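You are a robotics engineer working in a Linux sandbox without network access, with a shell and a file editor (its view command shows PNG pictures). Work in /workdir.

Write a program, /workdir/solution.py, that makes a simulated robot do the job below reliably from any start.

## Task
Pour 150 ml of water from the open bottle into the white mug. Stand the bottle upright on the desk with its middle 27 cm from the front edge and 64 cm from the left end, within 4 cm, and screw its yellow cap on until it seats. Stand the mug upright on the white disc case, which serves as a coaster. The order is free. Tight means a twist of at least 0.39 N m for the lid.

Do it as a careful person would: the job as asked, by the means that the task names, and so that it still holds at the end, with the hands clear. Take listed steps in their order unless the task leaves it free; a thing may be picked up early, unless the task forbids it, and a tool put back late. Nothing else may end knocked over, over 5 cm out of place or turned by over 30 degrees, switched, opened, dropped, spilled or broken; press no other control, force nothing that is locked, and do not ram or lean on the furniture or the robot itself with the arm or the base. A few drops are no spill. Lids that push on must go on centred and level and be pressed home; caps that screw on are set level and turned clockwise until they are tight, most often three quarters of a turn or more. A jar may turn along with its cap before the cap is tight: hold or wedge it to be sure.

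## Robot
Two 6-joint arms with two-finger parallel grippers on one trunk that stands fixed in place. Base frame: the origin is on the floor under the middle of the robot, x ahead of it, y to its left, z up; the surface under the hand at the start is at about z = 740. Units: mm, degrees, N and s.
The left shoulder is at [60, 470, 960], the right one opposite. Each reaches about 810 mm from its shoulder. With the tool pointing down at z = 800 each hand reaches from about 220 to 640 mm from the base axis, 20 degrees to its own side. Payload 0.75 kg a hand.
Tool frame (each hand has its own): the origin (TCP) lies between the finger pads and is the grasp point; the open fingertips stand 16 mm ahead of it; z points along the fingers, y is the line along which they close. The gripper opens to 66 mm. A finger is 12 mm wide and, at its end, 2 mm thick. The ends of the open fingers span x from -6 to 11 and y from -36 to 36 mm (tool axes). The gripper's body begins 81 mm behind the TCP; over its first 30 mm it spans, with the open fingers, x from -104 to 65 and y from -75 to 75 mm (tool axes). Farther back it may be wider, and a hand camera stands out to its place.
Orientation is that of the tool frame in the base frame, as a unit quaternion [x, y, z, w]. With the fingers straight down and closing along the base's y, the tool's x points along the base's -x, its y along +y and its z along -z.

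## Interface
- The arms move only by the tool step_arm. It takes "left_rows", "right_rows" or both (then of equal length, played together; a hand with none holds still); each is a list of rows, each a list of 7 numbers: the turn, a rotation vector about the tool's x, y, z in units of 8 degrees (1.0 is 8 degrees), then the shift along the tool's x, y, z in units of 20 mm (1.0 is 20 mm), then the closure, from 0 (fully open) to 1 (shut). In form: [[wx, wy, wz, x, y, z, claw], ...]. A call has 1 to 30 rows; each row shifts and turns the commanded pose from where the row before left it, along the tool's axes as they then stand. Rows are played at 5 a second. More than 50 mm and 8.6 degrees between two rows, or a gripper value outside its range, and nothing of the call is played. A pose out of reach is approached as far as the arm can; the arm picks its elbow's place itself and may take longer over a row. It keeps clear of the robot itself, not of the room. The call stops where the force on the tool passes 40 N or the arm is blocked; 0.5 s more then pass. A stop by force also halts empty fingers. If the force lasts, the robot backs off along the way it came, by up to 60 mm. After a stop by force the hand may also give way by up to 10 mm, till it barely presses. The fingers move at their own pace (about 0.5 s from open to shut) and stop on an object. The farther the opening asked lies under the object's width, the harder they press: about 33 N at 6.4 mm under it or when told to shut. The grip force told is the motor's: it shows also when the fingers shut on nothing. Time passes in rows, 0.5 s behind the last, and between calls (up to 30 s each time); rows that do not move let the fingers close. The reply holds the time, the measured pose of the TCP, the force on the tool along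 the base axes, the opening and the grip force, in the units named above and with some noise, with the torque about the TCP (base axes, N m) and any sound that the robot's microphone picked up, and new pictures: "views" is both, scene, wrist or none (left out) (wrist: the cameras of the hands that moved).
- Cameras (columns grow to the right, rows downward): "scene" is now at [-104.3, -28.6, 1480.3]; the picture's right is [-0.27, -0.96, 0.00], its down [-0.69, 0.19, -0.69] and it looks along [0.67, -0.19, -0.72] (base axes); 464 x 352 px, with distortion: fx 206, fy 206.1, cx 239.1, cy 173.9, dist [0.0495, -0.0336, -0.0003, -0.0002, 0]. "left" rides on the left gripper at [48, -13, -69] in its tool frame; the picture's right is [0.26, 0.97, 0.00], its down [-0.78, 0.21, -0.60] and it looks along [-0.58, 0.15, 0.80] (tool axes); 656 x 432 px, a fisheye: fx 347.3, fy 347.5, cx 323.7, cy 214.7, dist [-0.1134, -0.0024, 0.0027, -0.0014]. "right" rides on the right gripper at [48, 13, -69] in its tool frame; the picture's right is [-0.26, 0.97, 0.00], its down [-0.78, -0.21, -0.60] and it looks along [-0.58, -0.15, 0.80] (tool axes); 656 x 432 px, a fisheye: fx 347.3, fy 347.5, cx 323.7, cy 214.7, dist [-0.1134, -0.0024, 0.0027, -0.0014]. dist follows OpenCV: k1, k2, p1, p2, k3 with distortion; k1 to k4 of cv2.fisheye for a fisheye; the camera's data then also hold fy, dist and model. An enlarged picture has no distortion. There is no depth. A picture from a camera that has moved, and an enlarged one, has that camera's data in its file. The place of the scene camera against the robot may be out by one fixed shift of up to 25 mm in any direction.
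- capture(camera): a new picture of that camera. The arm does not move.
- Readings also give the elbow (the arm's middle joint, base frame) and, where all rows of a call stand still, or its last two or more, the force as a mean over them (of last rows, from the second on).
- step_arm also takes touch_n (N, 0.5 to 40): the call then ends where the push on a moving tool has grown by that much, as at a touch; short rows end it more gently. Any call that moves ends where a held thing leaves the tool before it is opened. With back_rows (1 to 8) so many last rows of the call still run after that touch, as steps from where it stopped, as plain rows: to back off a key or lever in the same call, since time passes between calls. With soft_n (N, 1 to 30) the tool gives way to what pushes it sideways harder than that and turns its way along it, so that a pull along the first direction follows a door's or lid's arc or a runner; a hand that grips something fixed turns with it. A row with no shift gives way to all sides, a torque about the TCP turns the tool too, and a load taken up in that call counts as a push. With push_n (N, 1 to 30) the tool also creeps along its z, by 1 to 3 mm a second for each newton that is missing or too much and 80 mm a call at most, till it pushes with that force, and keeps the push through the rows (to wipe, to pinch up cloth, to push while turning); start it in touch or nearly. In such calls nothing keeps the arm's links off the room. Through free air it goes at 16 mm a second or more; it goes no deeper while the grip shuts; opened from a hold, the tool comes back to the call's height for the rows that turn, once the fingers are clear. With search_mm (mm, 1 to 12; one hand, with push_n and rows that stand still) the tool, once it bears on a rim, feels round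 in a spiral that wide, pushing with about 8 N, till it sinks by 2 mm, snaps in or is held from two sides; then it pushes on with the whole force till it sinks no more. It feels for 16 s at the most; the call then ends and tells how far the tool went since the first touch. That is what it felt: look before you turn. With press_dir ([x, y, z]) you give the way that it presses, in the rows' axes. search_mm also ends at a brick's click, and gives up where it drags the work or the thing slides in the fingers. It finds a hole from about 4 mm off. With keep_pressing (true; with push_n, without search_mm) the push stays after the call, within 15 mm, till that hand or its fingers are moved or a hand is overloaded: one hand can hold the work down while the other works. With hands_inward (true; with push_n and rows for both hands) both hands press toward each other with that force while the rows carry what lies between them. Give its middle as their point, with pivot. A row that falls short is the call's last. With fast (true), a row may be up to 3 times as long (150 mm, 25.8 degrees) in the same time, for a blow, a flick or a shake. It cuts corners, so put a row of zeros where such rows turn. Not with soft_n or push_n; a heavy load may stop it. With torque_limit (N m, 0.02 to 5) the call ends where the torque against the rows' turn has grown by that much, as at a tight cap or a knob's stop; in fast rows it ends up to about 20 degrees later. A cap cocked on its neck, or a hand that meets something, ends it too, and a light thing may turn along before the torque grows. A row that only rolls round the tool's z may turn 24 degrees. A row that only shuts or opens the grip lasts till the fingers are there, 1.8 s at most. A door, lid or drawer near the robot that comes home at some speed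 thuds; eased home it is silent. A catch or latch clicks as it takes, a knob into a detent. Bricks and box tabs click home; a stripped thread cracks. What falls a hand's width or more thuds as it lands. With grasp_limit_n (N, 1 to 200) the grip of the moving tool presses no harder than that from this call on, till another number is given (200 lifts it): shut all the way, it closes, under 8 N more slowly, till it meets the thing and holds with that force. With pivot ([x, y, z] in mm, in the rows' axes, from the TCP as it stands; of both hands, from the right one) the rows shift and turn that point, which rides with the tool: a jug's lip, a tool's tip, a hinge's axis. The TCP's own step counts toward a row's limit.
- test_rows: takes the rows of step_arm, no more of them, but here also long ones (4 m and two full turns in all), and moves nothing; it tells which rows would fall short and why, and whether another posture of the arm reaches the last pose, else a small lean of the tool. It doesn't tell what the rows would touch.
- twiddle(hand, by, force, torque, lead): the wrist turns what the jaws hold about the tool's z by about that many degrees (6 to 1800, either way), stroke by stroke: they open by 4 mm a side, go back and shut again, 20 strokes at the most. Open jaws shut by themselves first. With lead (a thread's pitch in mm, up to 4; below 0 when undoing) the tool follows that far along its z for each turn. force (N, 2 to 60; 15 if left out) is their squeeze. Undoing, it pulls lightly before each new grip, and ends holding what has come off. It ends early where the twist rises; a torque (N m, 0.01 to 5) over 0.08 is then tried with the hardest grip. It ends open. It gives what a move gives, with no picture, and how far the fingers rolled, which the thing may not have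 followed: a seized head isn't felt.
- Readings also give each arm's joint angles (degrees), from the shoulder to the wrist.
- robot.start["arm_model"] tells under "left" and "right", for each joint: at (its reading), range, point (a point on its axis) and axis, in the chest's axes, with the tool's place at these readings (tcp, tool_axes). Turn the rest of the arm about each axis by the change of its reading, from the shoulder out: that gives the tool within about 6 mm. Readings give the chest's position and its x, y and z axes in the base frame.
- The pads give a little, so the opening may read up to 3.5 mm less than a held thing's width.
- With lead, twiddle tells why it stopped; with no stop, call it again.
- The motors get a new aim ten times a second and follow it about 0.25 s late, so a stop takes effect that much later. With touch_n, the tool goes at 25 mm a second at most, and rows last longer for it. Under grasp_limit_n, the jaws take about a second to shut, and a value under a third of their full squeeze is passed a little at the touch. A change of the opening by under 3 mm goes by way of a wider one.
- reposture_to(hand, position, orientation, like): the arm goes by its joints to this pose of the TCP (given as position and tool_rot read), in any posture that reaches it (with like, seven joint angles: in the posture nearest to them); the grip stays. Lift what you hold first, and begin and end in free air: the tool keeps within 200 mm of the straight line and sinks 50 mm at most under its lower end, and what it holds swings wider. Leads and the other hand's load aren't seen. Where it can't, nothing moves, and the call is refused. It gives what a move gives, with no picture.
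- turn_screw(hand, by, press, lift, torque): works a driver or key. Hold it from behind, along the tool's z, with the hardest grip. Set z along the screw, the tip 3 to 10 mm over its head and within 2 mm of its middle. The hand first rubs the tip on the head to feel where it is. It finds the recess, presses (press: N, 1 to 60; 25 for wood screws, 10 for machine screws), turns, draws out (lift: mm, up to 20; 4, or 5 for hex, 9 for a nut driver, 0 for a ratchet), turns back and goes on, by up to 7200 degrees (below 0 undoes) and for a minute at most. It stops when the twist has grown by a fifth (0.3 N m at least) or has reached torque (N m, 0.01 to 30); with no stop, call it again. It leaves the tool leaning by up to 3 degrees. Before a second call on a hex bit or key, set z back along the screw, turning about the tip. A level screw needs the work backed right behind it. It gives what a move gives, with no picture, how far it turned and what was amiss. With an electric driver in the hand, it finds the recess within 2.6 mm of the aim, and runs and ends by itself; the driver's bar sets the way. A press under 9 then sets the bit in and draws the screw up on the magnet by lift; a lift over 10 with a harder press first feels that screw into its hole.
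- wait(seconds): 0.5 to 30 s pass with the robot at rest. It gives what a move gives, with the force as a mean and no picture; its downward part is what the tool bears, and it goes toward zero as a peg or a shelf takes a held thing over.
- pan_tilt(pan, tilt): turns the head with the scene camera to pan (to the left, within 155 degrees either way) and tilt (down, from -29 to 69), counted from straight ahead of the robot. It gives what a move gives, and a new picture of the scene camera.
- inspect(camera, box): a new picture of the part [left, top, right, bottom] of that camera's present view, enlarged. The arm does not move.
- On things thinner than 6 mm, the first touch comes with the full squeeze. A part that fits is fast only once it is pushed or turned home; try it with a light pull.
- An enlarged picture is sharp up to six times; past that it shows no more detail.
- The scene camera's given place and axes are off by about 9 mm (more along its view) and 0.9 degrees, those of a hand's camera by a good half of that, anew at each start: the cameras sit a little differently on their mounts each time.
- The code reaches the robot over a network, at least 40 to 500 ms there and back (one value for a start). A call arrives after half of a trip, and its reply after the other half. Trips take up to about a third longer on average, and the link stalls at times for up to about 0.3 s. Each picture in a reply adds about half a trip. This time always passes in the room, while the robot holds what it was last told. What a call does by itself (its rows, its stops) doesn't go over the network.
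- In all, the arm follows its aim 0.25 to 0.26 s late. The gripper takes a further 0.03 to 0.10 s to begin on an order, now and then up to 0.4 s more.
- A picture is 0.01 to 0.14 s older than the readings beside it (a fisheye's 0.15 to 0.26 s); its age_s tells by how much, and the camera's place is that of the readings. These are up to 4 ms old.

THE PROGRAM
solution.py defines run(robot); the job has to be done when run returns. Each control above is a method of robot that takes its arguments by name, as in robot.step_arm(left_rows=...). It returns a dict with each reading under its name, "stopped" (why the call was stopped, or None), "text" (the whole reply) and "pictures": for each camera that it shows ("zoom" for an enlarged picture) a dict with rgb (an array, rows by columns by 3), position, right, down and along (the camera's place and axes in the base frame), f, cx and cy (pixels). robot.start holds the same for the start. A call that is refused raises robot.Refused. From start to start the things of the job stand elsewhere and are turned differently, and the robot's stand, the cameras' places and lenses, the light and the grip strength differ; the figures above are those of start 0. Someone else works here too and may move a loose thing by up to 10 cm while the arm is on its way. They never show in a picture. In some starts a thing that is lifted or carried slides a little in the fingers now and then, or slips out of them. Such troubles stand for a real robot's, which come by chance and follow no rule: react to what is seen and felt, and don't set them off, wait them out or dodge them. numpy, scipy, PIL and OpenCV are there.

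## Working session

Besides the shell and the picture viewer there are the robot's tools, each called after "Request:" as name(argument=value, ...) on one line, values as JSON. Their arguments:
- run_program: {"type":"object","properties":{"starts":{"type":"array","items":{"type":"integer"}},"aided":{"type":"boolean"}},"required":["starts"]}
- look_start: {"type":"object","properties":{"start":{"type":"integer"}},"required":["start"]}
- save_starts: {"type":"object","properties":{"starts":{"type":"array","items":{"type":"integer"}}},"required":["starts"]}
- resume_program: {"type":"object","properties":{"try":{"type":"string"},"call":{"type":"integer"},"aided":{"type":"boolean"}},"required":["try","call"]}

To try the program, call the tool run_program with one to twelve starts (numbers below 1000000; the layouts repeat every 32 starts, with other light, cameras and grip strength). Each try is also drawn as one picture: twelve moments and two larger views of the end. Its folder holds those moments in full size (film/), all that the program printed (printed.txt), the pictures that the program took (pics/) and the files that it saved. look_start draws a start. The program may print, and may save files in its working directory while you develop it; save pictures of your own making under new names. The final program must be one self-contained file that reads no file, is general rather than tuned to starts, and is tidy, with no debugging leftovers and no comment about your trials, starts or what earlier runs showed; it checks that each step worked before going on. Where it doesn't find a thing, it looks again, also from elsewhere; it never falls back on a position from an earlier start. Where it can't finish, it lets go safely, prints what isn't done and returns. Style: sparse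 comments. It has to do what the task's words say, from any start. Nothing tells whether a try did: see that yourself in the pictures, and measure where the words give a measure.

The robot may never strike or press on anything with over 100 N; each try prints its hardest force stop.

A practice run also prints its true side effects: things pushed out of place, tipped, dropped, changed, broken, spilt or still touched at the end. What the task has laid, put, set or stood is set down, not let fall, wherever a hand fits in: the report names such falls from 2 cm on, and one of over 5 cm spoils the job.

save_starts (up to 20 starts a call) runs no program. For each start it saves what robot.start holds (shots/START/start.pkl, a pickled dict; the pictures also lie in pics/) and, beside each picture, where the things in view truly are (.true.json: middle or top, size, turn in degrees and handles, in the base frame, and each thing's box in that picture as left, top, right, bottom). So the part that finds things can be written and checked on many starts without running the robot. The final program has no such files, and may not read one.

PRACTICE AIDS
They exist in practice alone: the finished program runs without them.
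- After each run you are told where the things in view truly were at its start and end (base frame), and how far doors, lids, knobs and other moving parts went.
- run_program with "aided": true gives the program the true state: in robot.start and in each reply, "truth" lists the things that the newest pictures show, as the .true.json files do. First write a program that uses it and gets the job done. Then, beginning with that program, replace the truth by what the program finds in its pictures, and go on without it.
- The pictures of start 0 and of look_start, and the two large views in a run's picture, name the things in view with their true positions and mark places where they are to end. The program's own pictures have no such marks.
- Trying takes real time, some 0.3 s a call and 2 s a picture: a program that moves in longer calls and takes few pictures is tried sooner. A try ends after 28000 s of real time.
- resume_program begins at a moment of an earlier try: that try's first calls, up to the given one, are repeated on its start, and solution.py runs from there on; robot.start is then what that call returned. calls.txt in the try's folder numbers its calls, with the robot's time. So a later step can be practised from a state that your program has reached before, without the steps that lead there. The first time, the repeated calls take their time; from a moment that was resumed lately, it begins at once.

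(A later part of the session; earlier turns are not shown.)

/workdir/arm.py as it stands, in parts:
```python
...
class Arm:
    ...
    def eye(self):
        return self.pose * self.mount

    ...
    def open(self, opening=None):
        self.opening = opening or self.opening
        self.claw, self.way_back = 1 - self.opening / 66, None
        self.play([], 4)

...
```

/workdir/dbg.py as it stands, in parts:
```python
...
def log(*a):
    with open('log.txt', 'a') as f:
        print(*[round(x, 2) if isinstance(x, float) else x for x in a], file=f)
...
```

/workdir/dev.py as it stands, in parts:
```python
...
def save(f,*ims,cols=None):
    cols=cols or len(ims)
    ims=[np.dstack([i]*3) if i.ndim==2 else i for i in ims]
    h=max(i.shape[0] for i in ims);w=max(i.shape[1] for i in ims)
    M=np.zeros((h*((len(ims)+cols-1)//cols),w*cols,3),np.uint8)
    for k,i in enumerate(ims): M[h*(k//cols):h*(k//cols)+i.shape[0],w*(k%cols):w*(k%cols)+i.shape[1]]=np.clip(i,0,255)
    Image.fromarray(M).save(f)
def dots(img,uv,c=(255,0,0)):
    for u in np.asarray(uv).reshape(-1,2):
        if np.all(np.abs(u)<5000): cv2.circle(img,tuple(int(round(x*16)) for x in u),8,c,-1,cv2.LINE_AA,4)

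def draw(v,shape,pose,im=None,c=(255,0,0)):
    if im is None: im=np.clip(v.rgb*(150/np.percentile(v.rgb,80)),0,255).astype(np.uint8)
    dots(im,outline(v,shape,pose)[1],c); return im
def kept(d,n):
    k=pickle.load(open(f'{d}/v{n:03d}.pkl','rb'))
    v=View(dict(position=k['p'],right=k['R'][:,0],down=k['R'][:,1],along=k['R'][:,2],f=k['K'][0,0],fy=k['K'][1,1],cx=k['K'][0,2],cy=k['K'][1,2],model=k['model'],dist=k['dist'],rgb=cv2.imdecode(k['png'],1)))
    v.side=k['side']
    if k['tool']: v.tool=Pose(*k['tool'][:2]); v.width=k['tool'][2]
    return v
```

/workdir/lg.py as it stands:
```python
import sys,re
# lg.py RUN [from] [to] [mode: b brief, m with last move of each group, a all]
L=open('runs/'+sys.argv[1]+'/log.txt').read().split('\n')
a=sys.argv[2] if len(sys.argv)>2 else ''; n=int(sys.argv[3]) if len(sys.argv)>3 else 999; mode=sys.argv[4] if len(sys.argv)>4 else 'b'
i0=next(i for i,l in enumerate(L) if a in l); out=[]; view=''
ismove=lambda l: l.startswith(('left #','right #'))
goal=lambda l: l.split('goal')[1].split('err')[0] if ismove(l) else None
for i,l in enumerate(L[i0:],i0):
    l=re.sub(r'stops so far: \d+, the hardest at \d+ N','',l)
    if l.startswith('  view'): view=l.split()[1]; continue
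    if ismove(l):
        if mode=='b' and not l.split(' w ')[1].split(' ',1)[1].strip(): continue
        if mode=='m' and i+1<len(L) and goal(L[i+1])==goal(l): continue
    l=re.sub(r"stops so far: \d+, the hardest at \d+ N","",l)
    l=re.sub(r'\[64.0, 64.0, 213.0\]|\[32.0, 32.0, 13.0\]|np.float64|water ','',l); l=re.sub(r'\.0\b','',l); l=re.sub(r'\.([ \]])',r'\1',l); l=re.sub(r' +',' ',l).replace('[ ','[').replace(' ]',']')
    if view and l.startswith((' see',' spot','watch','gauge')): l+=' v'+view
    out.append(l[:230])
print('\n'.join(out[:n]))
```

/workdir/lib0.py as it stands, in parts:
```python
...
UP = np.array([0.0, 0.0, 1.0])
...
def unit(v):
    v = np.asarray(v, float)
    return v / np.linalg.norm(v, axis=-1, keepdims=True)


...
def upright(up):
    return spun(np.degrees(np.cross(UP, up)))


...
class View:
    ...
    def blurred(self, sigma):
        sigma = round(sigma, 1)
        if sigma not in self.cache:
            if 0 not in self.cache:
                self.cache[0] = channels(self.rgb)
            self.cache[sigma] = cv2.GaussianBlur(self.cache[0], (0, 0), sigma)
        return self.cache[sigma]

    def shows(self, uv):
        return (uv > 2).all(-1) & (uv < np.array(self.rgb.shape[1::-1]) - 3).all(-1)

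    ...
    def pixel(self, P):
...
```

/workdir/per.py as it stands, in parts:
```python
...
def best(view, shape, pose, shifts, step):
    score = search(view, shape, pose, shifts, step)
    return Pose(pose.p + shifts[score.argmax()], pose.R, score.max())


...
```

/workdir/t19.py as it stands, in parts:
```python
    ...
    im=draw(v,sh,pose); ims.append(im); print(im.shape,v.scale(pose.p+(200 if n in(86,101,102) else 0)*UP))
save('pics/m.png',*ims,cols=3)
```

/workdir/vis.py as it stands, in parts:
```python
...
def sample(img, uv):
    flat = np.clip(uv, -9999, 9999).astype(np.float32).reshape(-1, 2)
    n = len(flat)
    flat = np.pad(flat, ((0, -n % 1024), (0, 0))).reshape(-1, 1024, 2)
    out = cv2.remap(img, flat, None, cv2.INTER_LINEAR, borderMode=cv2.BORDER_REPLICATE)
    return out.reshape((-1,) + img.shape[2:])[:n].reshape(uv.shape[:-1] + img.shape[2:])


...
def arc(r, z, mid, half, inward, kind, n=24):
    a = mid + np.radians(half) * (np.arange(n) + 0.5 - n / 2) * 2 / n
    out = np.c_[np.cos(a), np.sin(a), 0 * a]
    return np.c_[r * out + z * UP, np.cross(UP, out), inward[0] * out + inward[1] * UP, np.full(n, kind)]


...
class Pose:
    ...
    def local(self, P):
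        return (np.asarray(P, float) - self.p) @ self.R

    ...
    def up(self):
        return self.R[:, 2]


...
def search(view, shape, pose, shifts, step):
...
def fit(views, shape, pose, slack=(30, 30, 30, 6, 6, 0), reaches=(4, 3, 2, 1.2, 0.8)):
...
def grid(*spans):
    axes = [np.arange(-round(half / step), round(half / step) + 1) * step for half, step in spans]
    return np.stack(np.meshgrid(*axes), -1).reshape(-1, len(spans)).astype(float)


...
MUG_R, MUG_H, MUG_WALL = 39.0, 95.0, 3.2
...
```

```bash
cd /workdir && python3 - <<'E'
from dev import *
ims=[]
for d,n in (('021_start1',91),('021_start6',86),('021_start4',40),('021_start4',41),('021_start4',43),('021_start4',39)):
    v=kept('runs/'+d,n); im=np.clip(v.rgb*(170/np.percentile(v.rgb,85)),0,255).astype(np.uint8)
    im=cv2.resize(im,(400,300),interpolation=cv2.INTER_AREA); cv2.putText(im,d[4:]+' %d'%n,(4,16),0,.5,(255,0,0),1); ims.append(im)
save('pics/m.png',*ims,cols=3)
E
for s in 27 1 3 4 6 7 11 12 14 15 16 19; do echo "== $s"; python3 lg.py 021_start$s "===== seat_mug" 400 b | awk '/===== pour/{exit} {print}' | grep -E "^pinch \(|TRUE mug|see mug|^at |MISSED" | sed 's/\[116, 78, 95\]//; s/\[\[.*//; s/in tool.*//' | cut -c1-70 | head -14 | tr '\n' '|'; echo; done
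```

```text
== 27
pinch ('right', (6), (4), (52), (54), (1), (37))| see mug [478.4 52.6 742.8] [-1.2 0.5] 0.67 | TRUE mug [475, 37, 787]  -90 0 [740, 835] |at [462.2 51.1 737.2] [461.9 50.9 737.2]|pinch ('right', (6), (4), (41), (38), (1), (37))| see mug [474.1 57.9 742.6] [-0.3 -0.7] 0.68 | TRUE mug [480, 39, 788]  -86 0 [740, 835] |at [462.2 51.1 737.2] [456.2 69.1 737.2] [577.8 -53.4 737.2]| TRUE mug [481, 43, 809]  -85 3 [757, 860] | TRUE mug [604, -54, 811]  -83 11 [752, 871] |at [577.9 -53.4 737.2] [609.2 -34.5 747.2]| TRUE mug [618, -44, 798]  -71 0 [750, 845] |MISSED the mug isn't on the middle of the case| TRUE mug [618, -44, 798]  -71 0 [750, 845] |
== 1
pinch ('right', (7), (5), (39), (22), (1), (44))| see mug [443.7 8.2 742.7] [1.2 -0.9] 0.64 | TRUE mug [452, 26, 787]  88 0 [740, 835] |at [457.4 -3.9 743.9] [457.4 -3.9 743.9]|pinch ('right', (9), (4), (41), (54), (1), (30))| see mug [451.6 4.8 740.8] [0.8 -0.5] 0.6 | TRUE mug [454, 29, 788]  93 0 [740, 835] |at [457.4 -3.9 743.9] [445.2 5.4 743.9] [597.2 -60.2 743.9]| TRUE mug [453, 30, 815]  92 2 [765, 865] | TRUE mug [589, -28, 823]  104 2 [774, 872] |at [597.1 -60.3 743.9] [610.5 -43.9 753.9]| TRUE mug [592, -25, 798]  105 0 [750, 845] |
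== 3
pinch ('right', (13), (4), (31), (38), (1), (37))| see mug [459.4 22.5 744.7] [-0.5 -0.3] 0.65 | TRUE mug [444, 21, 787]  166 0 [740, 835] |at [451.8 7.7 745.3] [452 7.8 745.3]|pinch ('right', (10), (4), (31), (39), (1), (37))| see mug [463.7 20.4 741.2] [-2.1 0.9] 0.64 | TRUE mug [455, 19, 789]  180 5 [735, 842] |at [451.8 7.7 745.3] [451.4 10.8 745.3] [582.5 -56.6 745.3]| TRUE mug [455, 18, 811]  179 4 [759, 863] | TRUE mug [582, -46, 820]  -172 3 [769, 871] |at [581.9 -56.4 745.3] [615.6 -35.4 755.3]| TRUE mug [587, -45, 798]  -171 0 [750, 845] |
== 4
pinch ('left', (17), (4), (-71), (-44), (1), (37))| see mug [390.1 75.7 747.6] [-2.6 0] 0.65 | TRUE mug [376, 63, 787]  -109 0 [740, 835] |at [377.2 81.8 763.8] [377 81.8 763.8]|pinch ('left', (17), (5), (-70), (-29), (1), (37))| see mug [383.5 72 741.4] [-0.1 1] 0.54 | TRUE mug [382, 49, 790]  -92 3 [739, 841] |at [377.2 81.8 763.8] [380.6 70.6 763.8] [535.1 4.7 763.8]| TRUE mug [387, 49, 813]  -93 3 [762, 863] | TRUE mug [568, -18, 817]  -49 8 [760, 873] |at [535.3 4.7 763.8] [557.4 -0.1 773.8]| TRUE mug [578, -23, 798]  -49 0 [750, 845] |MISSED the mug isn't on the middle of the case| TRUE mug [578, -23, 798]  -49 0 [750, 845] |
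== 6
pinch ('left', (16), (3), (-44), (-24), (1), (22))| see mug [386.2 115.1 745.9] [0.5 -0.2] 0.43 | TRUE mug [394, 136, 787]  95 0 [740, 835] |at [408.4 134.7 752.8] [408.4 134.6 752.8]|pinch ('left', (18), (3), (-47), (-27), (1), (22))| see mug [392.7 116.2 745] [1.4 1] 0.47 | TRUE mug [391, 128, 788]  105 1 [740, 837] |at [408.4 134.7 752.8] [410.7 128.1 752.8] [552.7 66.7 752.8]| TRUE mug [395, 126, 817]  105 1 [768, 865] | TRUE mug [534, 59, 821]  126 2 [772, 871] |at [552.6 66.9 752.8] [578.9 63.5 762.8]| TRUE mug [537, 55, 798]  127 0 [750, 845] |
== 7
pinch ('left', (15), (3), (-39), (-42), (-1), (30))| see mug [397.9 97.7 738] [2.6 0.7] 0.63 | TRUE mug [388, 96, 787]  177 0 [740, 835] |at [402.7 80.5 743.2] [402.7 80.5 743.2]|pinch ('left', (17), (3), (-38), (-56), (-1), (22))| see mug [405.4 100.9 738.4] [1.6 0.1] 0.51 | TRUE mug [393, 95, 788]  169 2 [738, 838] |at [402.7 80.5 743.2] [418.5 80.2 743.2] [539.6 38.7 743.2]| TRUE mug [394, 95, 813]  170 2 [763, 863] | TRUE mug [533, 58, 822]  152 3 [772, 872] |at [539.6 38.8 743.2] [544.8 43.8 753.2]| TRUE mug [538, 58, 798]  153 0 [750, 845] |
== 11
pinch ('left', (17), (6), (-101), (-45), (-1), (44))| see mug [393.7 70.2 734.1] [-2.2 -3.1] 0.62 | TRUE mug [373, 52, 787]  -142 0 [740, 835] |at [400.6 43.3 736.5] [400.5 43.4 736.5]|pinch ('left', (18), (6), (-100), (-43), (-1), (37))| see mug [383.7 64.3 736.4] [-2 -1.8] 0.45 | TRUE mug [376, 51, 788]  -143 1 [739, 836] |at [400.6 43.3 736.5] [403.2 42.3 736.5] [555.4 -18.3 736.5]| TRUE mug [376, 45, 820]  -146 5 [769, 871] | TRUE mug [552, -12, 816]  -90 3 [765, 867] |at [555.5 -18.4 736.5] [556.9 -45.4 746.5]| TRUE mug [556, -12, 798]  -90 0 [750, 845] |
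== 12
pinch ('left', (18), (6), (-21), (-30), (1), (37))| see mug [364 82.9 741.3] [2 2.4] 0.62 | TRUE mug [381, 71, 787]  -67 0 [740, 835] |at [378.5 75.6 751.2] [378.8 75.5 751.2]|pinch ('left', (19), (5), (-22), (-46), (-1), (37))| see mug [363.1 86.1 740.2] [3.2 1.4] 0.55 | TRUE mug [385, 66, 789]  -74 3 [738, 839] |at [378.5 75.6 751.2] [365.5 67.4 751.2] [540.5 -13.2 751.2]| TRUE mug [386, 66, 813]  -74 2 [764, 862] | TRUE mug [537, -28, 818]  -97 1 [770, 866] |at [540.7 -13 751.2] [554 -25.2 761.2]| TRUE mug [542, -33, 798]  -97 0 [750, 845] |
== 14
pinch ('right', (17), (3), (48), (27), (-1), (22))| see mug [395.9 12.6 737.7] [-1.9 4.2] 0.67 | TRUE mug [385, 11, 787]  -95 0 [740, 835] |at [397.3 34.9 749.3] [397.1 34.3 749.3]|pinch ('right', (17), (3), (45), (24), (-1), (22))| see mug [396.4 24.6 733.7] [-3.1 0.6] 0.47 | TRUE mug [389, 16, 789]  -108 4 [736, 841] |at [397.3 34.9 749.3] [407.5 34 749.3] [552.3 -44.5 749.3]| TRUE mug [391, 16, 816]  -107 4 [764, 868] | TRUE mug [540, -65, 824]  -128 4 [772, 876] |at [552.3 -44.7 749.3] [589 -53.1 759.3]| TRUE mug [542, -60, 798]  -128 0 [750, 845] |
== 15
pinch ('left', (14), (4), (-42), (-61), (-1), (30))| see mug [400.3 111.3 738.8] [-3.3 -4.4] 0.6 | TRUE mug [366, 98, 787]  175 0 [740, 835] |at [364.7 81.8 753] [364.8 81.7 753]|pinch ('left', (10), (4), (-46), (-57), (-1), (30))| see mug [392.7 99.4 739] [-3.1 -3.6] 0.55 | TRUE mug [375, 102, 789]  167 4 [736, 842] |at [364.7 81.8 753] [370 81 753] [520.5 -11.7 753]| TRUE mug [377, 100, 820]  167 4 [767, 872] | TRUE mug [537, 10, 829]  154 5 [775, 882] |at [520.5 -11.6 753] [533.4 -22.4 763]| TRUE mug [547, 8, 798]  148 0 [750, 845] |MISSED the mug isn't on the middle of the case| TRUE mug [547, 8, 798]  148 0 [750, 845] |
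== 16
pinch ('left', (16), (4), (-58), (-28), (1), (30))| see mug [362.8 91.4 749] [1.2 4.8] 0.53 | TRUE mug [384, 104, 787]  -17 0 [740, 835] |at [370.9 125 749.4] [371 125 749.4]|pinch ('left', (8), (4), (-71), (-46), (-1), (37))| see mug [369.6 109 746.8] [0.9 3.1] 0.58 | TRUE mug [380, 88, 789]  -33 1 [740, 838] |at [370.9 125 749.4] [369.2 114.6 749.4] [543.8 16.4 749.4]| TRUE mug [382, 88, 812]  -33 3 [762, 862] | TRUE mug [564, -5, 814]  -5 3 [763, 865] |at [543.5 16.5 749.4] [561.3 13.5 759.4]| TRUE mug [566, -13, 798]  -10 0 [750, 845] |
== 19
pinch ('left', (16), (5), (-81), (-60), (-1), (30))| see mug [395.3 71.9 743.6] [-1.7 0.6] 0.53 | TRUE mug [378, 87, 787]  142 0 [740, 835] |at [380.3 74.8 752] [380.5 74.5 752]|pinch ('left', (15), (5), (-80), (-44), (-1), (37))| see mug [391.2 74.4 742.9] [-1.2 -0.3] 0.51 | TRUE mug [383, 83, 788]  135 4 [736, 840] |at [380.3 74.8 752] [382.3 69.4 752] [527.3 -0.5 752]| TRUE mug [387, 79, 815]  132 6 [761, 868] | TRUE mug [535, 2, 821]  168 6 [767, 875] |at [527.3 -0.5 752] [530.7 -27.1 762]| TRUE mug [543, -2, 798]  158 0 [750, 845] |
```

View /workdir/pics/m.png

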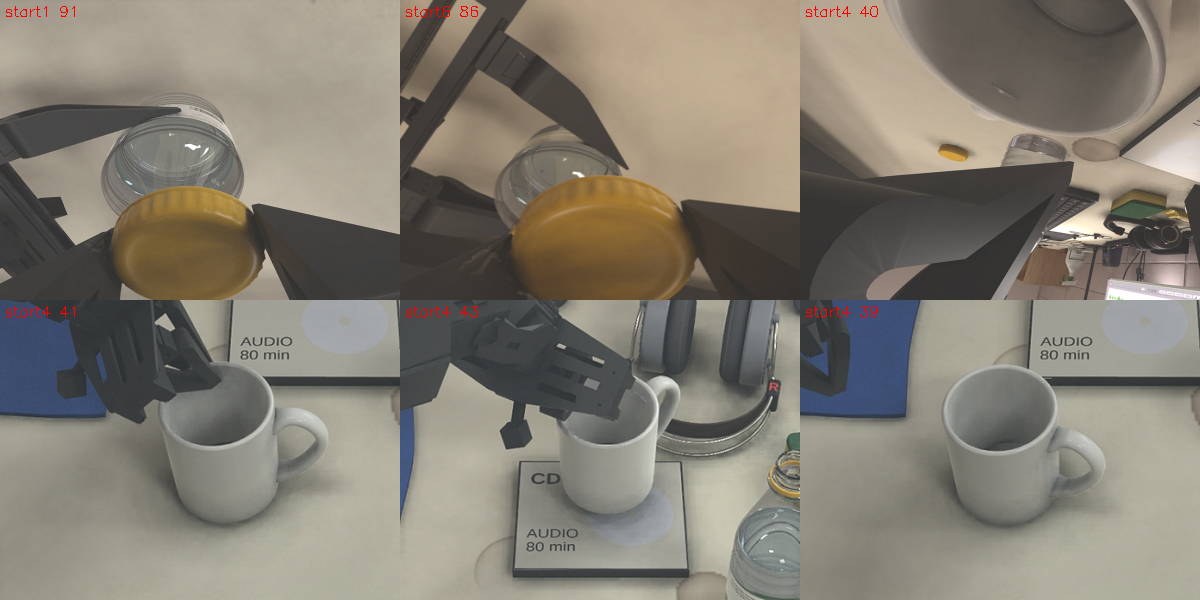

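```bash
cd /workdir && cat > t21.py <<'E'
import sys,re,glob
for d in sys.argv[1:]:
    L=open(d+'/log.txt').read().split('\n'); o=[]
    for i,l in enumerate(L):
        if l.startswith('watch'):
            m=re.search(r'watch (\S+) ring off \[(.*?)\] tilt (\S+) (\S+) rim (\S+) .* level (\S+) (\S+)',l); t=L[i+1].split('213.0]')[1].split() if 'TRUE' in L[i+1] else ['','']
            if float(m[3])>63: o.append(f'w({m[1]} a{float(m[3]):.1f} v{float(m[4]):.1f} t{t[1]} '+(f'L{float(m[6]):.1f})' if float(m[7])>.35 else '-)'))
        if l.startswith('dose'):
            t=L[i+1].split('213.0]')[1].split() if 'TRUE' in L[i+1] else ['','']
            o.append('D[%.1f a%.1f t%s]'%(*map(float,l.split()[1:3]),t[1]))
        if l.startswith('gauge'): o.append(l)
    print(d[5:],' '.join(o))
E
python3 t21.py runs/021_*; for d in runs/021_*; do echo -n "$d "; grep -E '^(sunk|twist)' $d/log.txt | awk '/sunk/{printf "%s ",$0} /twist/{if($3>0.16||$3<-0.05)printf "%s:%s ",$2,$3}'; grep -A1 -E '^sunk' $d/log.txt >/dev/null; grep -E "cap on the bottle" $d/log.txt | awk '{printf " top %s",$NF}'; grep -c JOLT $d/log.txt; done
```

```text
021_start1 w(0.47 a67.2 v68.1 t68 -) D[85.2 a82.8 t84] w(0.54 a67.7 v68.6 t69 -) D[86.2 a83.7 t85] w(0.54 a67.6 v68.5 t69 L39.0) D[86.5 a84.2 t85] w(0.56 a67.9 v68.6 t69 L43.6) gauge 43.38 0.99
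021_start11 w(0.44 a70.5 v70.3 t70 -) w(0.46 a70.8 v70.4 t70 -) D[82.9 a83.8 t83] w(0.52 a71.0 v70.5 t70 L28.1) D[84.4 a85.7 t85] w(0.51 a71.4 v70.5 t71 L39.9) D[84.5 a86.2 t86] w(0.49 a71.4 v70.7 t71 L44.5) gauge 44.78 1.0
021_start12 w(0.41 a67.1 v70.7 t69 -) D[82.7 a80.2 t82] w(0.46 a67.4 v70.8 t69 -) D[83.7 a81.0 t83] w(0.45 a67.6 v70.9 t69 -) D[84.7 a82.3 t84] w(0.45 a67.8 v71.2 t69 L32.3) D[85.6 a83.4 t85] w(0.45 a67.7 v71.1 t69 L39.9) D[85.8 a83.5 t85] w(0.45 a67.6 v71.2 t69 L41.5) gauge 41.4 1.0
021_start14 w(0.23 a68.9 v69.7 t70 -) w(0.27 a68.9 v70.2 t70 -) D[83.0 a82.0 t83] w(0.3 a69.2 v71.0 t70 -) D[84.0 a83.3 t84] w(0.23 a69.6 v69.8 t70 L34.9) D[84.8 a84.1 t85] w(0.28 a69.2 v70.6 t70 L40.4) D[84.9 a84.3 t85] w(0.27 a69.2 v70.1 t70 L42.5) gauge 42.93 1.0
021_start15 w(0.52 a70.2 v70.0 t70 -) D[83.3 a84.0 t84] w(0.54 a70.8 v70.4 t71 L29.3) D[84.6 a85.3 t85] w(0.55 a70.7 v70.5 t70 L40.1) D[84.8 a85.5 t85] w(0.56 a70.9 v70.6 t71 L42.4) gauge 42.34 1.0
021_start16 w(0.43 a72.2 v71.4 t70 -) D[81.9 a84.5 t82] w(0.51 a72.5 v71.5 t71 -) D[82.9 a85.3 t83] w(0.48 a72.6 v71.8 t71 L30.6) D[84.1 a86.6 t85] w(0.5 a72.5 v71.5 t70 L37.6) D[84.5 a87.0 t85] w(0.5 a72.8 v71.8 t71 L41.8) gauge 41.91 1.0
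021_start19 w(0.43 a70.3 v74.2 t73 -) D[79.1 a78.7 t81] w(0.42 a69.8 v73.6 t72 -) D[80.1 a79.8 t82] w(0.44 a69.7 v73.8 t72 -) D[81.1 a81.0 t83] w(0.43 a70.1 v74.2 t73 L31.2) D[82.2 a82.2 t85] w(0.43 a69.9 v73.7 t72 L38.6) D[82.5 a82.3 t85] w(0.43 a69.9 v73.7 t72 L39.6) D[82.7 a82.6 t85] w(0.44 a69.6 v73.3 t72 L41.0) gauge 41.49 1.0
021_start27 
021_start3 w(0.53 a66.8 v69.2 t69 -) D[84.1 a81.0 t84] w(0.53 a67.1 v69.6 t70 -) D[85.1 a82.1 t85] w(0.53 a67.1 v69.5 t70 L39.4) D[85.3 a82.5 t85] w(0.53 a67.1 v69.5 t70 L42.8) gauge 43.02 0.97
021_start4 
021_start6 w(0.5 a72.0 v69.3 t70 -) D[84.0 a85.9 t84] w(0.54 a72.2 v69.9 t70 L30.7) D[85.1 a87.5 t85] w(0.52 a72.6 v70.2 t70 L42.3) gauge 42.31 0.98
021_start7 w(0.49 a63.1 v60.0 t59 -) w(0.48 a75.0 v70.1 t70 -) w(0.46 a75.2 v70.4 t70 -) D[82.9 a88.2 t83] w(0.53 a75.6 v70.8 t71 L30.9) D[84.1 a89.6 t85] w(0.55 a75.6 v70.8 t71 L40.3) D[84.2 a89.5 t85] w(0.53 a75.5 v71.0 t71 L41.9) gauge 41.92 1.0
runs/021_start1 0
runs/021_start11 sunk [ 0.4 -0.7  0.7] 250:0.26 254:0.41 258:0.51 272:0.63  top 0.740
runs/021_start12 sunk [1.1 0.5 2.9] 250:0.36 254:0.42 258:0.53 262:0.62  top 0.620
runs/021_start14 sunk [ 0.6  0.7 -1.1] 250:0.31 254:0.43 258:0.51 262:0.63  top 0.720
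runs/021_start15 sunk [0.5 0.5 1. ] 250:0.29 254:0.41 258:0.55 262:0.6 266:0.65  top 0.740
runs/021_start16 sunk [0.4 0.3 1.2] 270:0.45 274:0.58 278:0.67  top 0.710
runs/021_start19 sunk [ 0.5 -0.8 -0.1] 250:0.31 254:0.44 258:0.51 262:0.62  top 0.680
runs/021_start27 1
runs/021_start3 sunk [-0.3 -0.1 -0.6] 250:0.27 254:0.44 258:0.52 262:0.6  top 0.730
runs/021_start4 0
runs/021_start6 0
runs/021_start7 sunk [-0.  -0.   0.3] 250:0.33 254:0.42 258:0.53 262:0.55 266:0.75  top 0.810
```

```bash
cd /workdir && cat > t22.py <<'E'
from dev import *
import re
rows=[];ims=[]
for d in sorted(glob.glob('runs/02[01]_*')):
    L=open(d+'/log.txt').read().split('\n')
    i=[k for k,l in enumerate(L) if l.startswith('   spot mug')][1]
    n=int(L[i-1].split()[1]); p=np.array(re.search(r'\[(.*)\]',L[i])[1].split(),float)
    v=kept(d,n); mug=fit([v],mug_shape,Pose(p),(10,10,10,.1,.1,0)); eye=mug.local(v.p)
    H=np.arange(-4,24,0.5)
    wall=arc(MUG_R-MUG_WALL,0,np.arctan2(-eye[1],-eye[0]),14,(1,0),0,16)[:,:3]+H[:,None,None]*UP
    gate=wall+(eye-wall)*(MUG_H-wall[...,2:])/(eye[2]-wall[...,2:])
    seen=(np.hypot(gate[...,0],gate[...,1])<MUG_R-MUG_WALL-0.5).all(1)
    c=sample(v.blurred(0.5),v.pixel(mug(wall)))[...,0].mean(1)
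    print(d[5:],'lowest seen',H[seen].min() if seen.any() else None,' '.join('%3d'%(100*(x-c[-1])) for x in c[::2]))
    if len(ims)<6 and seen.any() and H[seen].min()<3:
        im=np.clip(v.rgb*(230/np.percentile(v.rgb,85)),0,255).astype(np.uint8); u=v.pixel(mug([0,0,MUG_H])).astype(int)
        k=8; crop=cv2.resize(im[u[1]-10:u[1]+50,u[0]-40:u[0]+40],None,fx=5,fy=5,interpolation=cv2.INTER_CUBIC)
        for h,col in ((0,(255,0,0)),(4.5,(0,255,0)),(10,(0,0,255))):
            dots(crop,(v.pixel(mug(arc(MUG_R-MUG_WALL,h,np.arctan2(-eye[1],-eye[0]),50,(1,0),0,9)[:,:3]))-[u[0]-40,u[1]-10]+.5)*5-.5,col)
        ims.append(crop)
print(' '*33,' '.join('%3d'%h for h in H[::2]))
save('pics/m.png',*ims,cols=3)
E
python3 t22.py
```

```text
020_start0 lowest seen 3.0  63  66  62  44  17   0  -6  -7  -7  -7  -9 -14 -17 -18 -17 -14 -10  -8  -6  -6  -6  -5  -5  -4  -2  -1   0   0
020_start27 lowest seen 11.0  43  44  44  44  44  46  51  58  63  67  67  51  18  -3  -8  -7  -6  -6  -6  -5  -4  -4  -3  -3  -2  -1   0   0
020_start5 lowest seen 5.0  52  56  59  58  43  18  -2 -12 -14 -14 -13 -15 -16 -17 -18 -17 -14 -12 -10  -8  -7  -6  -5  -4  -3  -3  -2   0
020_start9 lowest seen 4.0  62  65  65  51  22   0  -4  -5  -4  -5 -13 -16 -16 -17 -17 -14 -10  -8  -9  -9  -7  -6  -5  -4  -4  -2  -1   0
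021_start1 lowest seen 11.0  38  38  38  39  39  42  48  53  57  61  61  43   8  -8  -7  -7  -6  -6  -6  -5  -4  -3  -2  -2  -2  -1  -1   0
021_start11 lowest seen 0.0  29   9  -2  -6  -7  -7  -8  -8 -11 -19 -24 -23 -21 -17 -14 -12 -11 -10  -9  -8  -7  -6  -5  -4  -3  -1   0   0
021_start12 lowest seen -1.5   3  -6  -9  -9 -10 -10 -10 -14 -21 -24 -23 -21 -18 -15 -13 -12 -11  -9  -9  -8  -7  -6  -5  -3  -2  -1  -1   0
021_start14 lowest seen 7.0  41  46  53  58  62  63  55  34  11   0  -3  -7  -8  -7  -9  -9  -8  -7  -6  -5  -4  -4  -4  -3  -2  -1  -1   0
021_start15 lowest seen -4.0  -9 -11 -11 -11 -12 -13 -12 -19 -30 -30 -27 -23 -20 -17 -16 -13 -12 -12 -12 -10  -8  -6  -5  -4  -2  -1  -1   0
021_start16 lowest seen -1.0   7  -7 -14 -16 -17 -18 -18 -20 -25 -28 -28 -25 -22 -18 -15 -13 -11 -10  -9  -9  -8  -7  -7  -6  -4  -3  -1   0
021_start19 lowest seen -1.0  20   0  -9 -11 -12 -12 -13 -16 -18 -19 -21 -19 -17 -14 -12 -11 -10 -10  -8  -7  -6  -5  -4  -3  -2  -1  -1   0
021_start27 lowest seen 11.0  43  43  44  44  44  46  51  58  63  67  66  52  22  -1  -7  -7  -7  -6  -6  -5  -4  -4  -3  -3  -2  -2  -1   0
021_start3 lowest seen 10.5  32  32  33  34  38  44  51  56  59  56  44  20   1  -7  -8  -7  -7  -6  -6  -5  -4  -4  -3  -3  -2  -1   0   0
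021_start4 lowest seen 0.5  28   5  -4  -7  -7  -7  -8  -8  -8 -15 -24 -25 -22 -19 -16 -14 -11 -10  -9  -8  -7  -7  -6  -5  -4  -2  -1   0
021_start6 lowest seen 7.0  37  42  47  52  56  55  44  21   0 -13 -14 -12 -12 -12 -12 -12 -11 -10  -9  -8  -7  -6  -5  -4  -3  -2  -2   0
021_start7 lowest seen 2.5  62  57  38  13  -1  -7  -8  -9  -9  -8 -12 -18 -20 -20 -18 -14 -12 -11  -9  -8  -8  -6  -5  -4  -3  -2  -1   0
                                   -4  -3  -2  -1   0   1   2   3   4   5   6   7   8   9  10  11  12  13  14  15  16  17  18  19  20  21  22  23
```

View /workdir/pics/m.png

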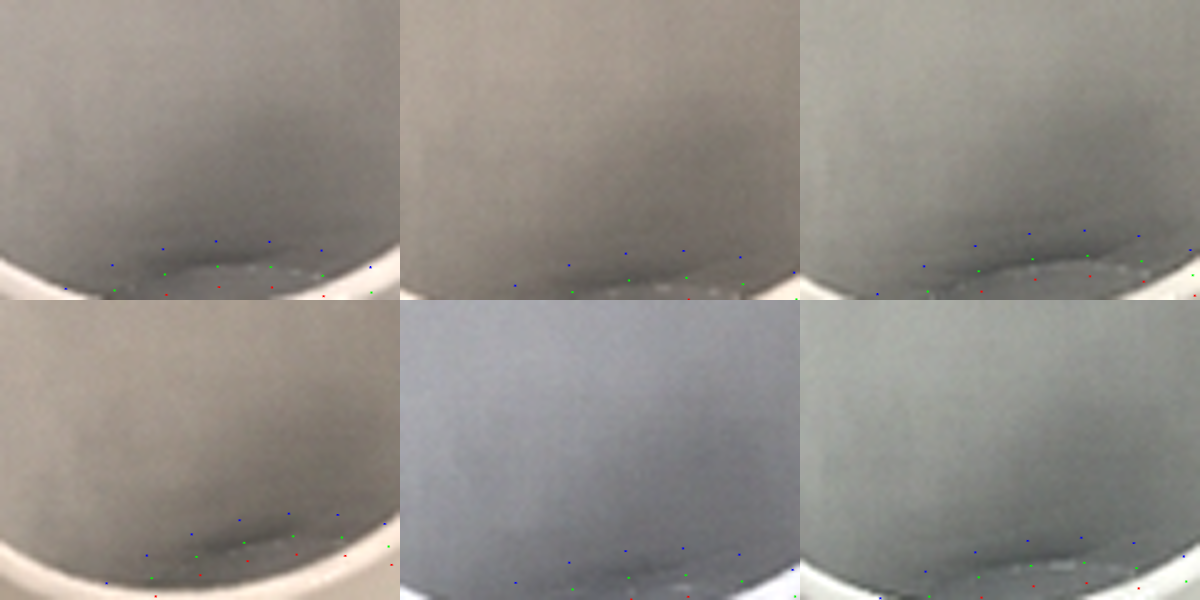

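```bash
cd /workdir && cat > t23.py <<'E'
from dev import *
import re
ims=[]
for d in sorted(glob.glob('runs/02[01]_*')):
    L=open(d+'/log.txt').read().split('\n')
    for i in [k for k,l in enumerate(L) if l.startswith('   see mug')][:2]:
        n=int(L[i-1].split()[1]); B=re.findall(r'\[(.*?)\]',L[i]); p=np.array(B[0].split(),float); t=np.array(B[1].split(),float)
        v=kept(d,n); mug=Pose(p,upright(unit([*(t/57.3),1]))); eye=mug.local(v.p)
        ring=mug(arc(30,6,0,180,(1,0),0,36)[:,:3]); g=mug.local(ring); g=g+(eye-g)*(MUG_H-6)/(eye[2]-6)
        vis=(v.shows(v.pixel(ring))&(np.hypot(g[:,0],g[:,1])<35)).mean()
        if vis>0.3:
            print(d,n,eye,vis)
            im=np.clip(v.rgb*(230/np.percentile(v.rgb,85)),0,255).astype(np.uint8)
            for h,col in ((4.5,(0,255,0)),(10,(0,0,255)),(95,(255,0,0))):
                dots(im,v.pixel(mug(arc(MUG_R-MUG_WALL,h,0,180,(1,0),0,24)[:,:3])),col)
            ims.append((vis,im))
ims=[i for _,i in sorted(ims,key=lambda x:-x[0])][:4]
save('pics/m.png',*ims,cols=2)
E
python3 t23.py
```

```text
runs/020_start0 23 [-73.55   9.26 183.48] 0.3888888888888889
runs/020_start5 39 [-85.14   5.13 198.41] 0.3611111111111111
runs/020_start9 38 [-81.43   4.34 201.82] 0.3888888888888889
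runs/021_start14 40 [-27.96 -69.4  195.4 ] 0.4166666666666667
runs/021_start3 25 [-73.11   3.28 164.76] 0.3055555555555556
runs/021_start6 40 [-45.15  59.38 191.4 ] 0.4166666666666667
```

View /workdir/pics/m.png

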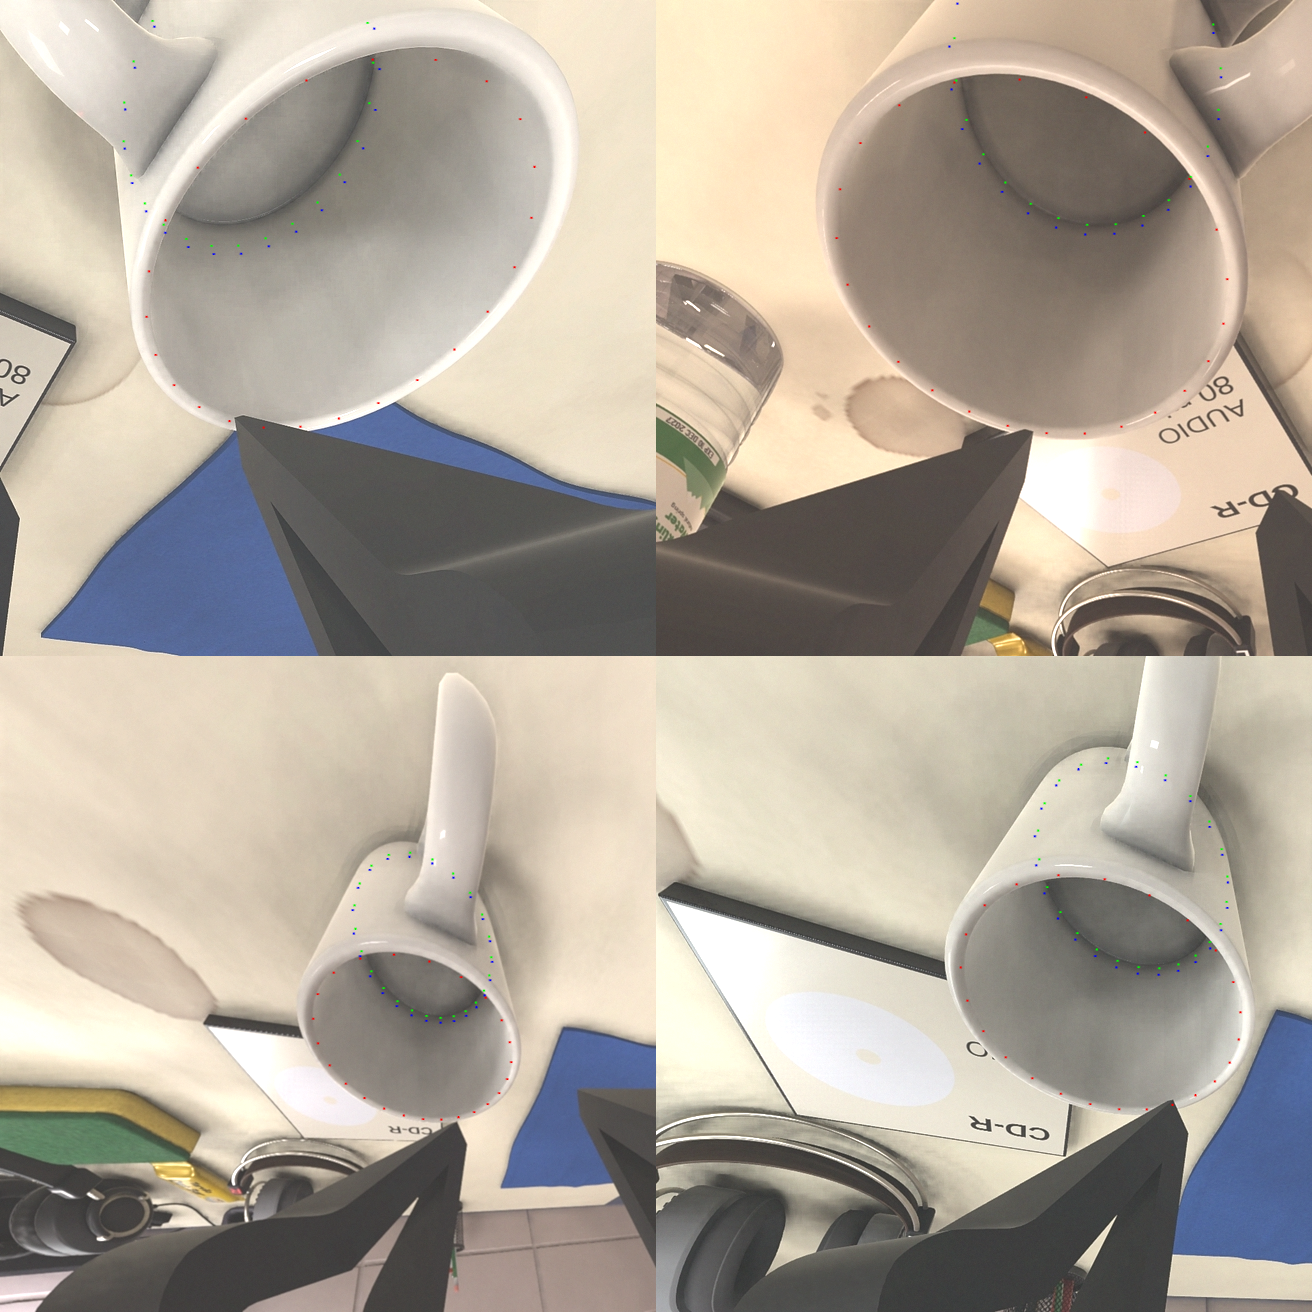

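```bash
cd /workdir && cat > t24.py <<'E'
from dev import *
import re
ims=[]
for d in sorted(glob.glob('runs/021_*')):
    L=open(d+'/log.txt').read().split('\n')
    A=[k for k,l in enumerate(L) if l.startswith('at ')]
    i=A[2]; n=int(L[i-2].split()[1]); c=np.array(re.search(r'\[(.*?)\]',L[i])[1].split(),float)
    tr=L[i-3]; v=kept(d,n); g=Pose(c+33*UP)
    g=best(v,rim_shape,g,grid((40,1.5),(40,1.5),(0,1)),1.5)
    for sh in (rim_shape,mug_shape):
        g=fit([v],sh,g,(30,30,30,6,6,0),(6,4,3,2,1.2,0.8))
    print(d[5:],g.p-c,g.up[:2]*57.3,round(g.score,2),tr[11:].replace('[116.0, 78.0, 95.0]','')[:50])
    ims.append(cv2.resize(draw(v,mug_shape,g),(320,243),interpolation=cv2.INTER_AREA))
save('pics/m.png',*ims,cols=4)
E
python3 t24.py
```

```text
021_start1 [-12.06  16.3   37.49] [-1.23  1.26] 0.23  [589.0, -28.0, 823.0]  104.0 2 [774.0, 872.0] [[5
021_start11 [-34.27 -16.58  41.24] [ 1.85 -4.94] 0.28  [552.0, -12.0, 816.0]  -90.0 3 [765.0, 867.0] [[5
021_start12 [-31.14 -34.97  38.53] [-0.94 -0.13] 0.22  [537.0, -28.0, 818.0]  -97.0 1 [770.0, 866.0] [[5
021_start14 [ 7.74  1.41 35.18] [ 1.44 -3.85] 0.45  [540.0, -65.0, 824.0]  -128.0 4 [772.0, 876.0] [[
021_start15 [-14.01  -8.56  36.66] [ 0.66 -0.63] 0.19  [537.0, 10.0, 829.0]  154.0 5 [775.0, 882.0] [[48
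021_start16 [-26.95 -26.37  31.31] [-3.42  1.14] 0.27  [564.0, -5.0, 814.0]  -5.0 3 [763.0, 865.0] [[617
021_start19 [ -3.36 -27.34  23.81] [-2.28  1.52] 0.2  [535.0, 2.0, 821.0]  168.0 6 [767.0, 875.0] [[482
021_start27 [-8.44 28.65 21.55] [1.53 0.77] 0.24  [604.0, -54.0, 811.0]  -83.0 11 [752.0, 871.0] [[
021_start3 [-14.33  37.93  33.21] [-1.3  -2.17] 0.23  [582.0, -46.0, 820.0]  -172.0 3 [769.0, 871.0] [[
021_start4 [22.23 -6.16 17.89] [-3.53  0.4 ] 0.42  [568.0, -18.0, 817.0]  -49.0 8 [760.0, 873.0] [[6
021_start6 [-4.01 -6.1  41.15] [-0.78 -0.2 ] 0.6  [534.0, 59.0, 821.0]  126.0 2 [772.0, 871.0] [[50
021_start7 [-15.66 -27.54  43.06] [-3.02  1.59] 0.26  [533.0, 58.0, 822.0]  152.0 3 [772.0, 872.0] [[48
```

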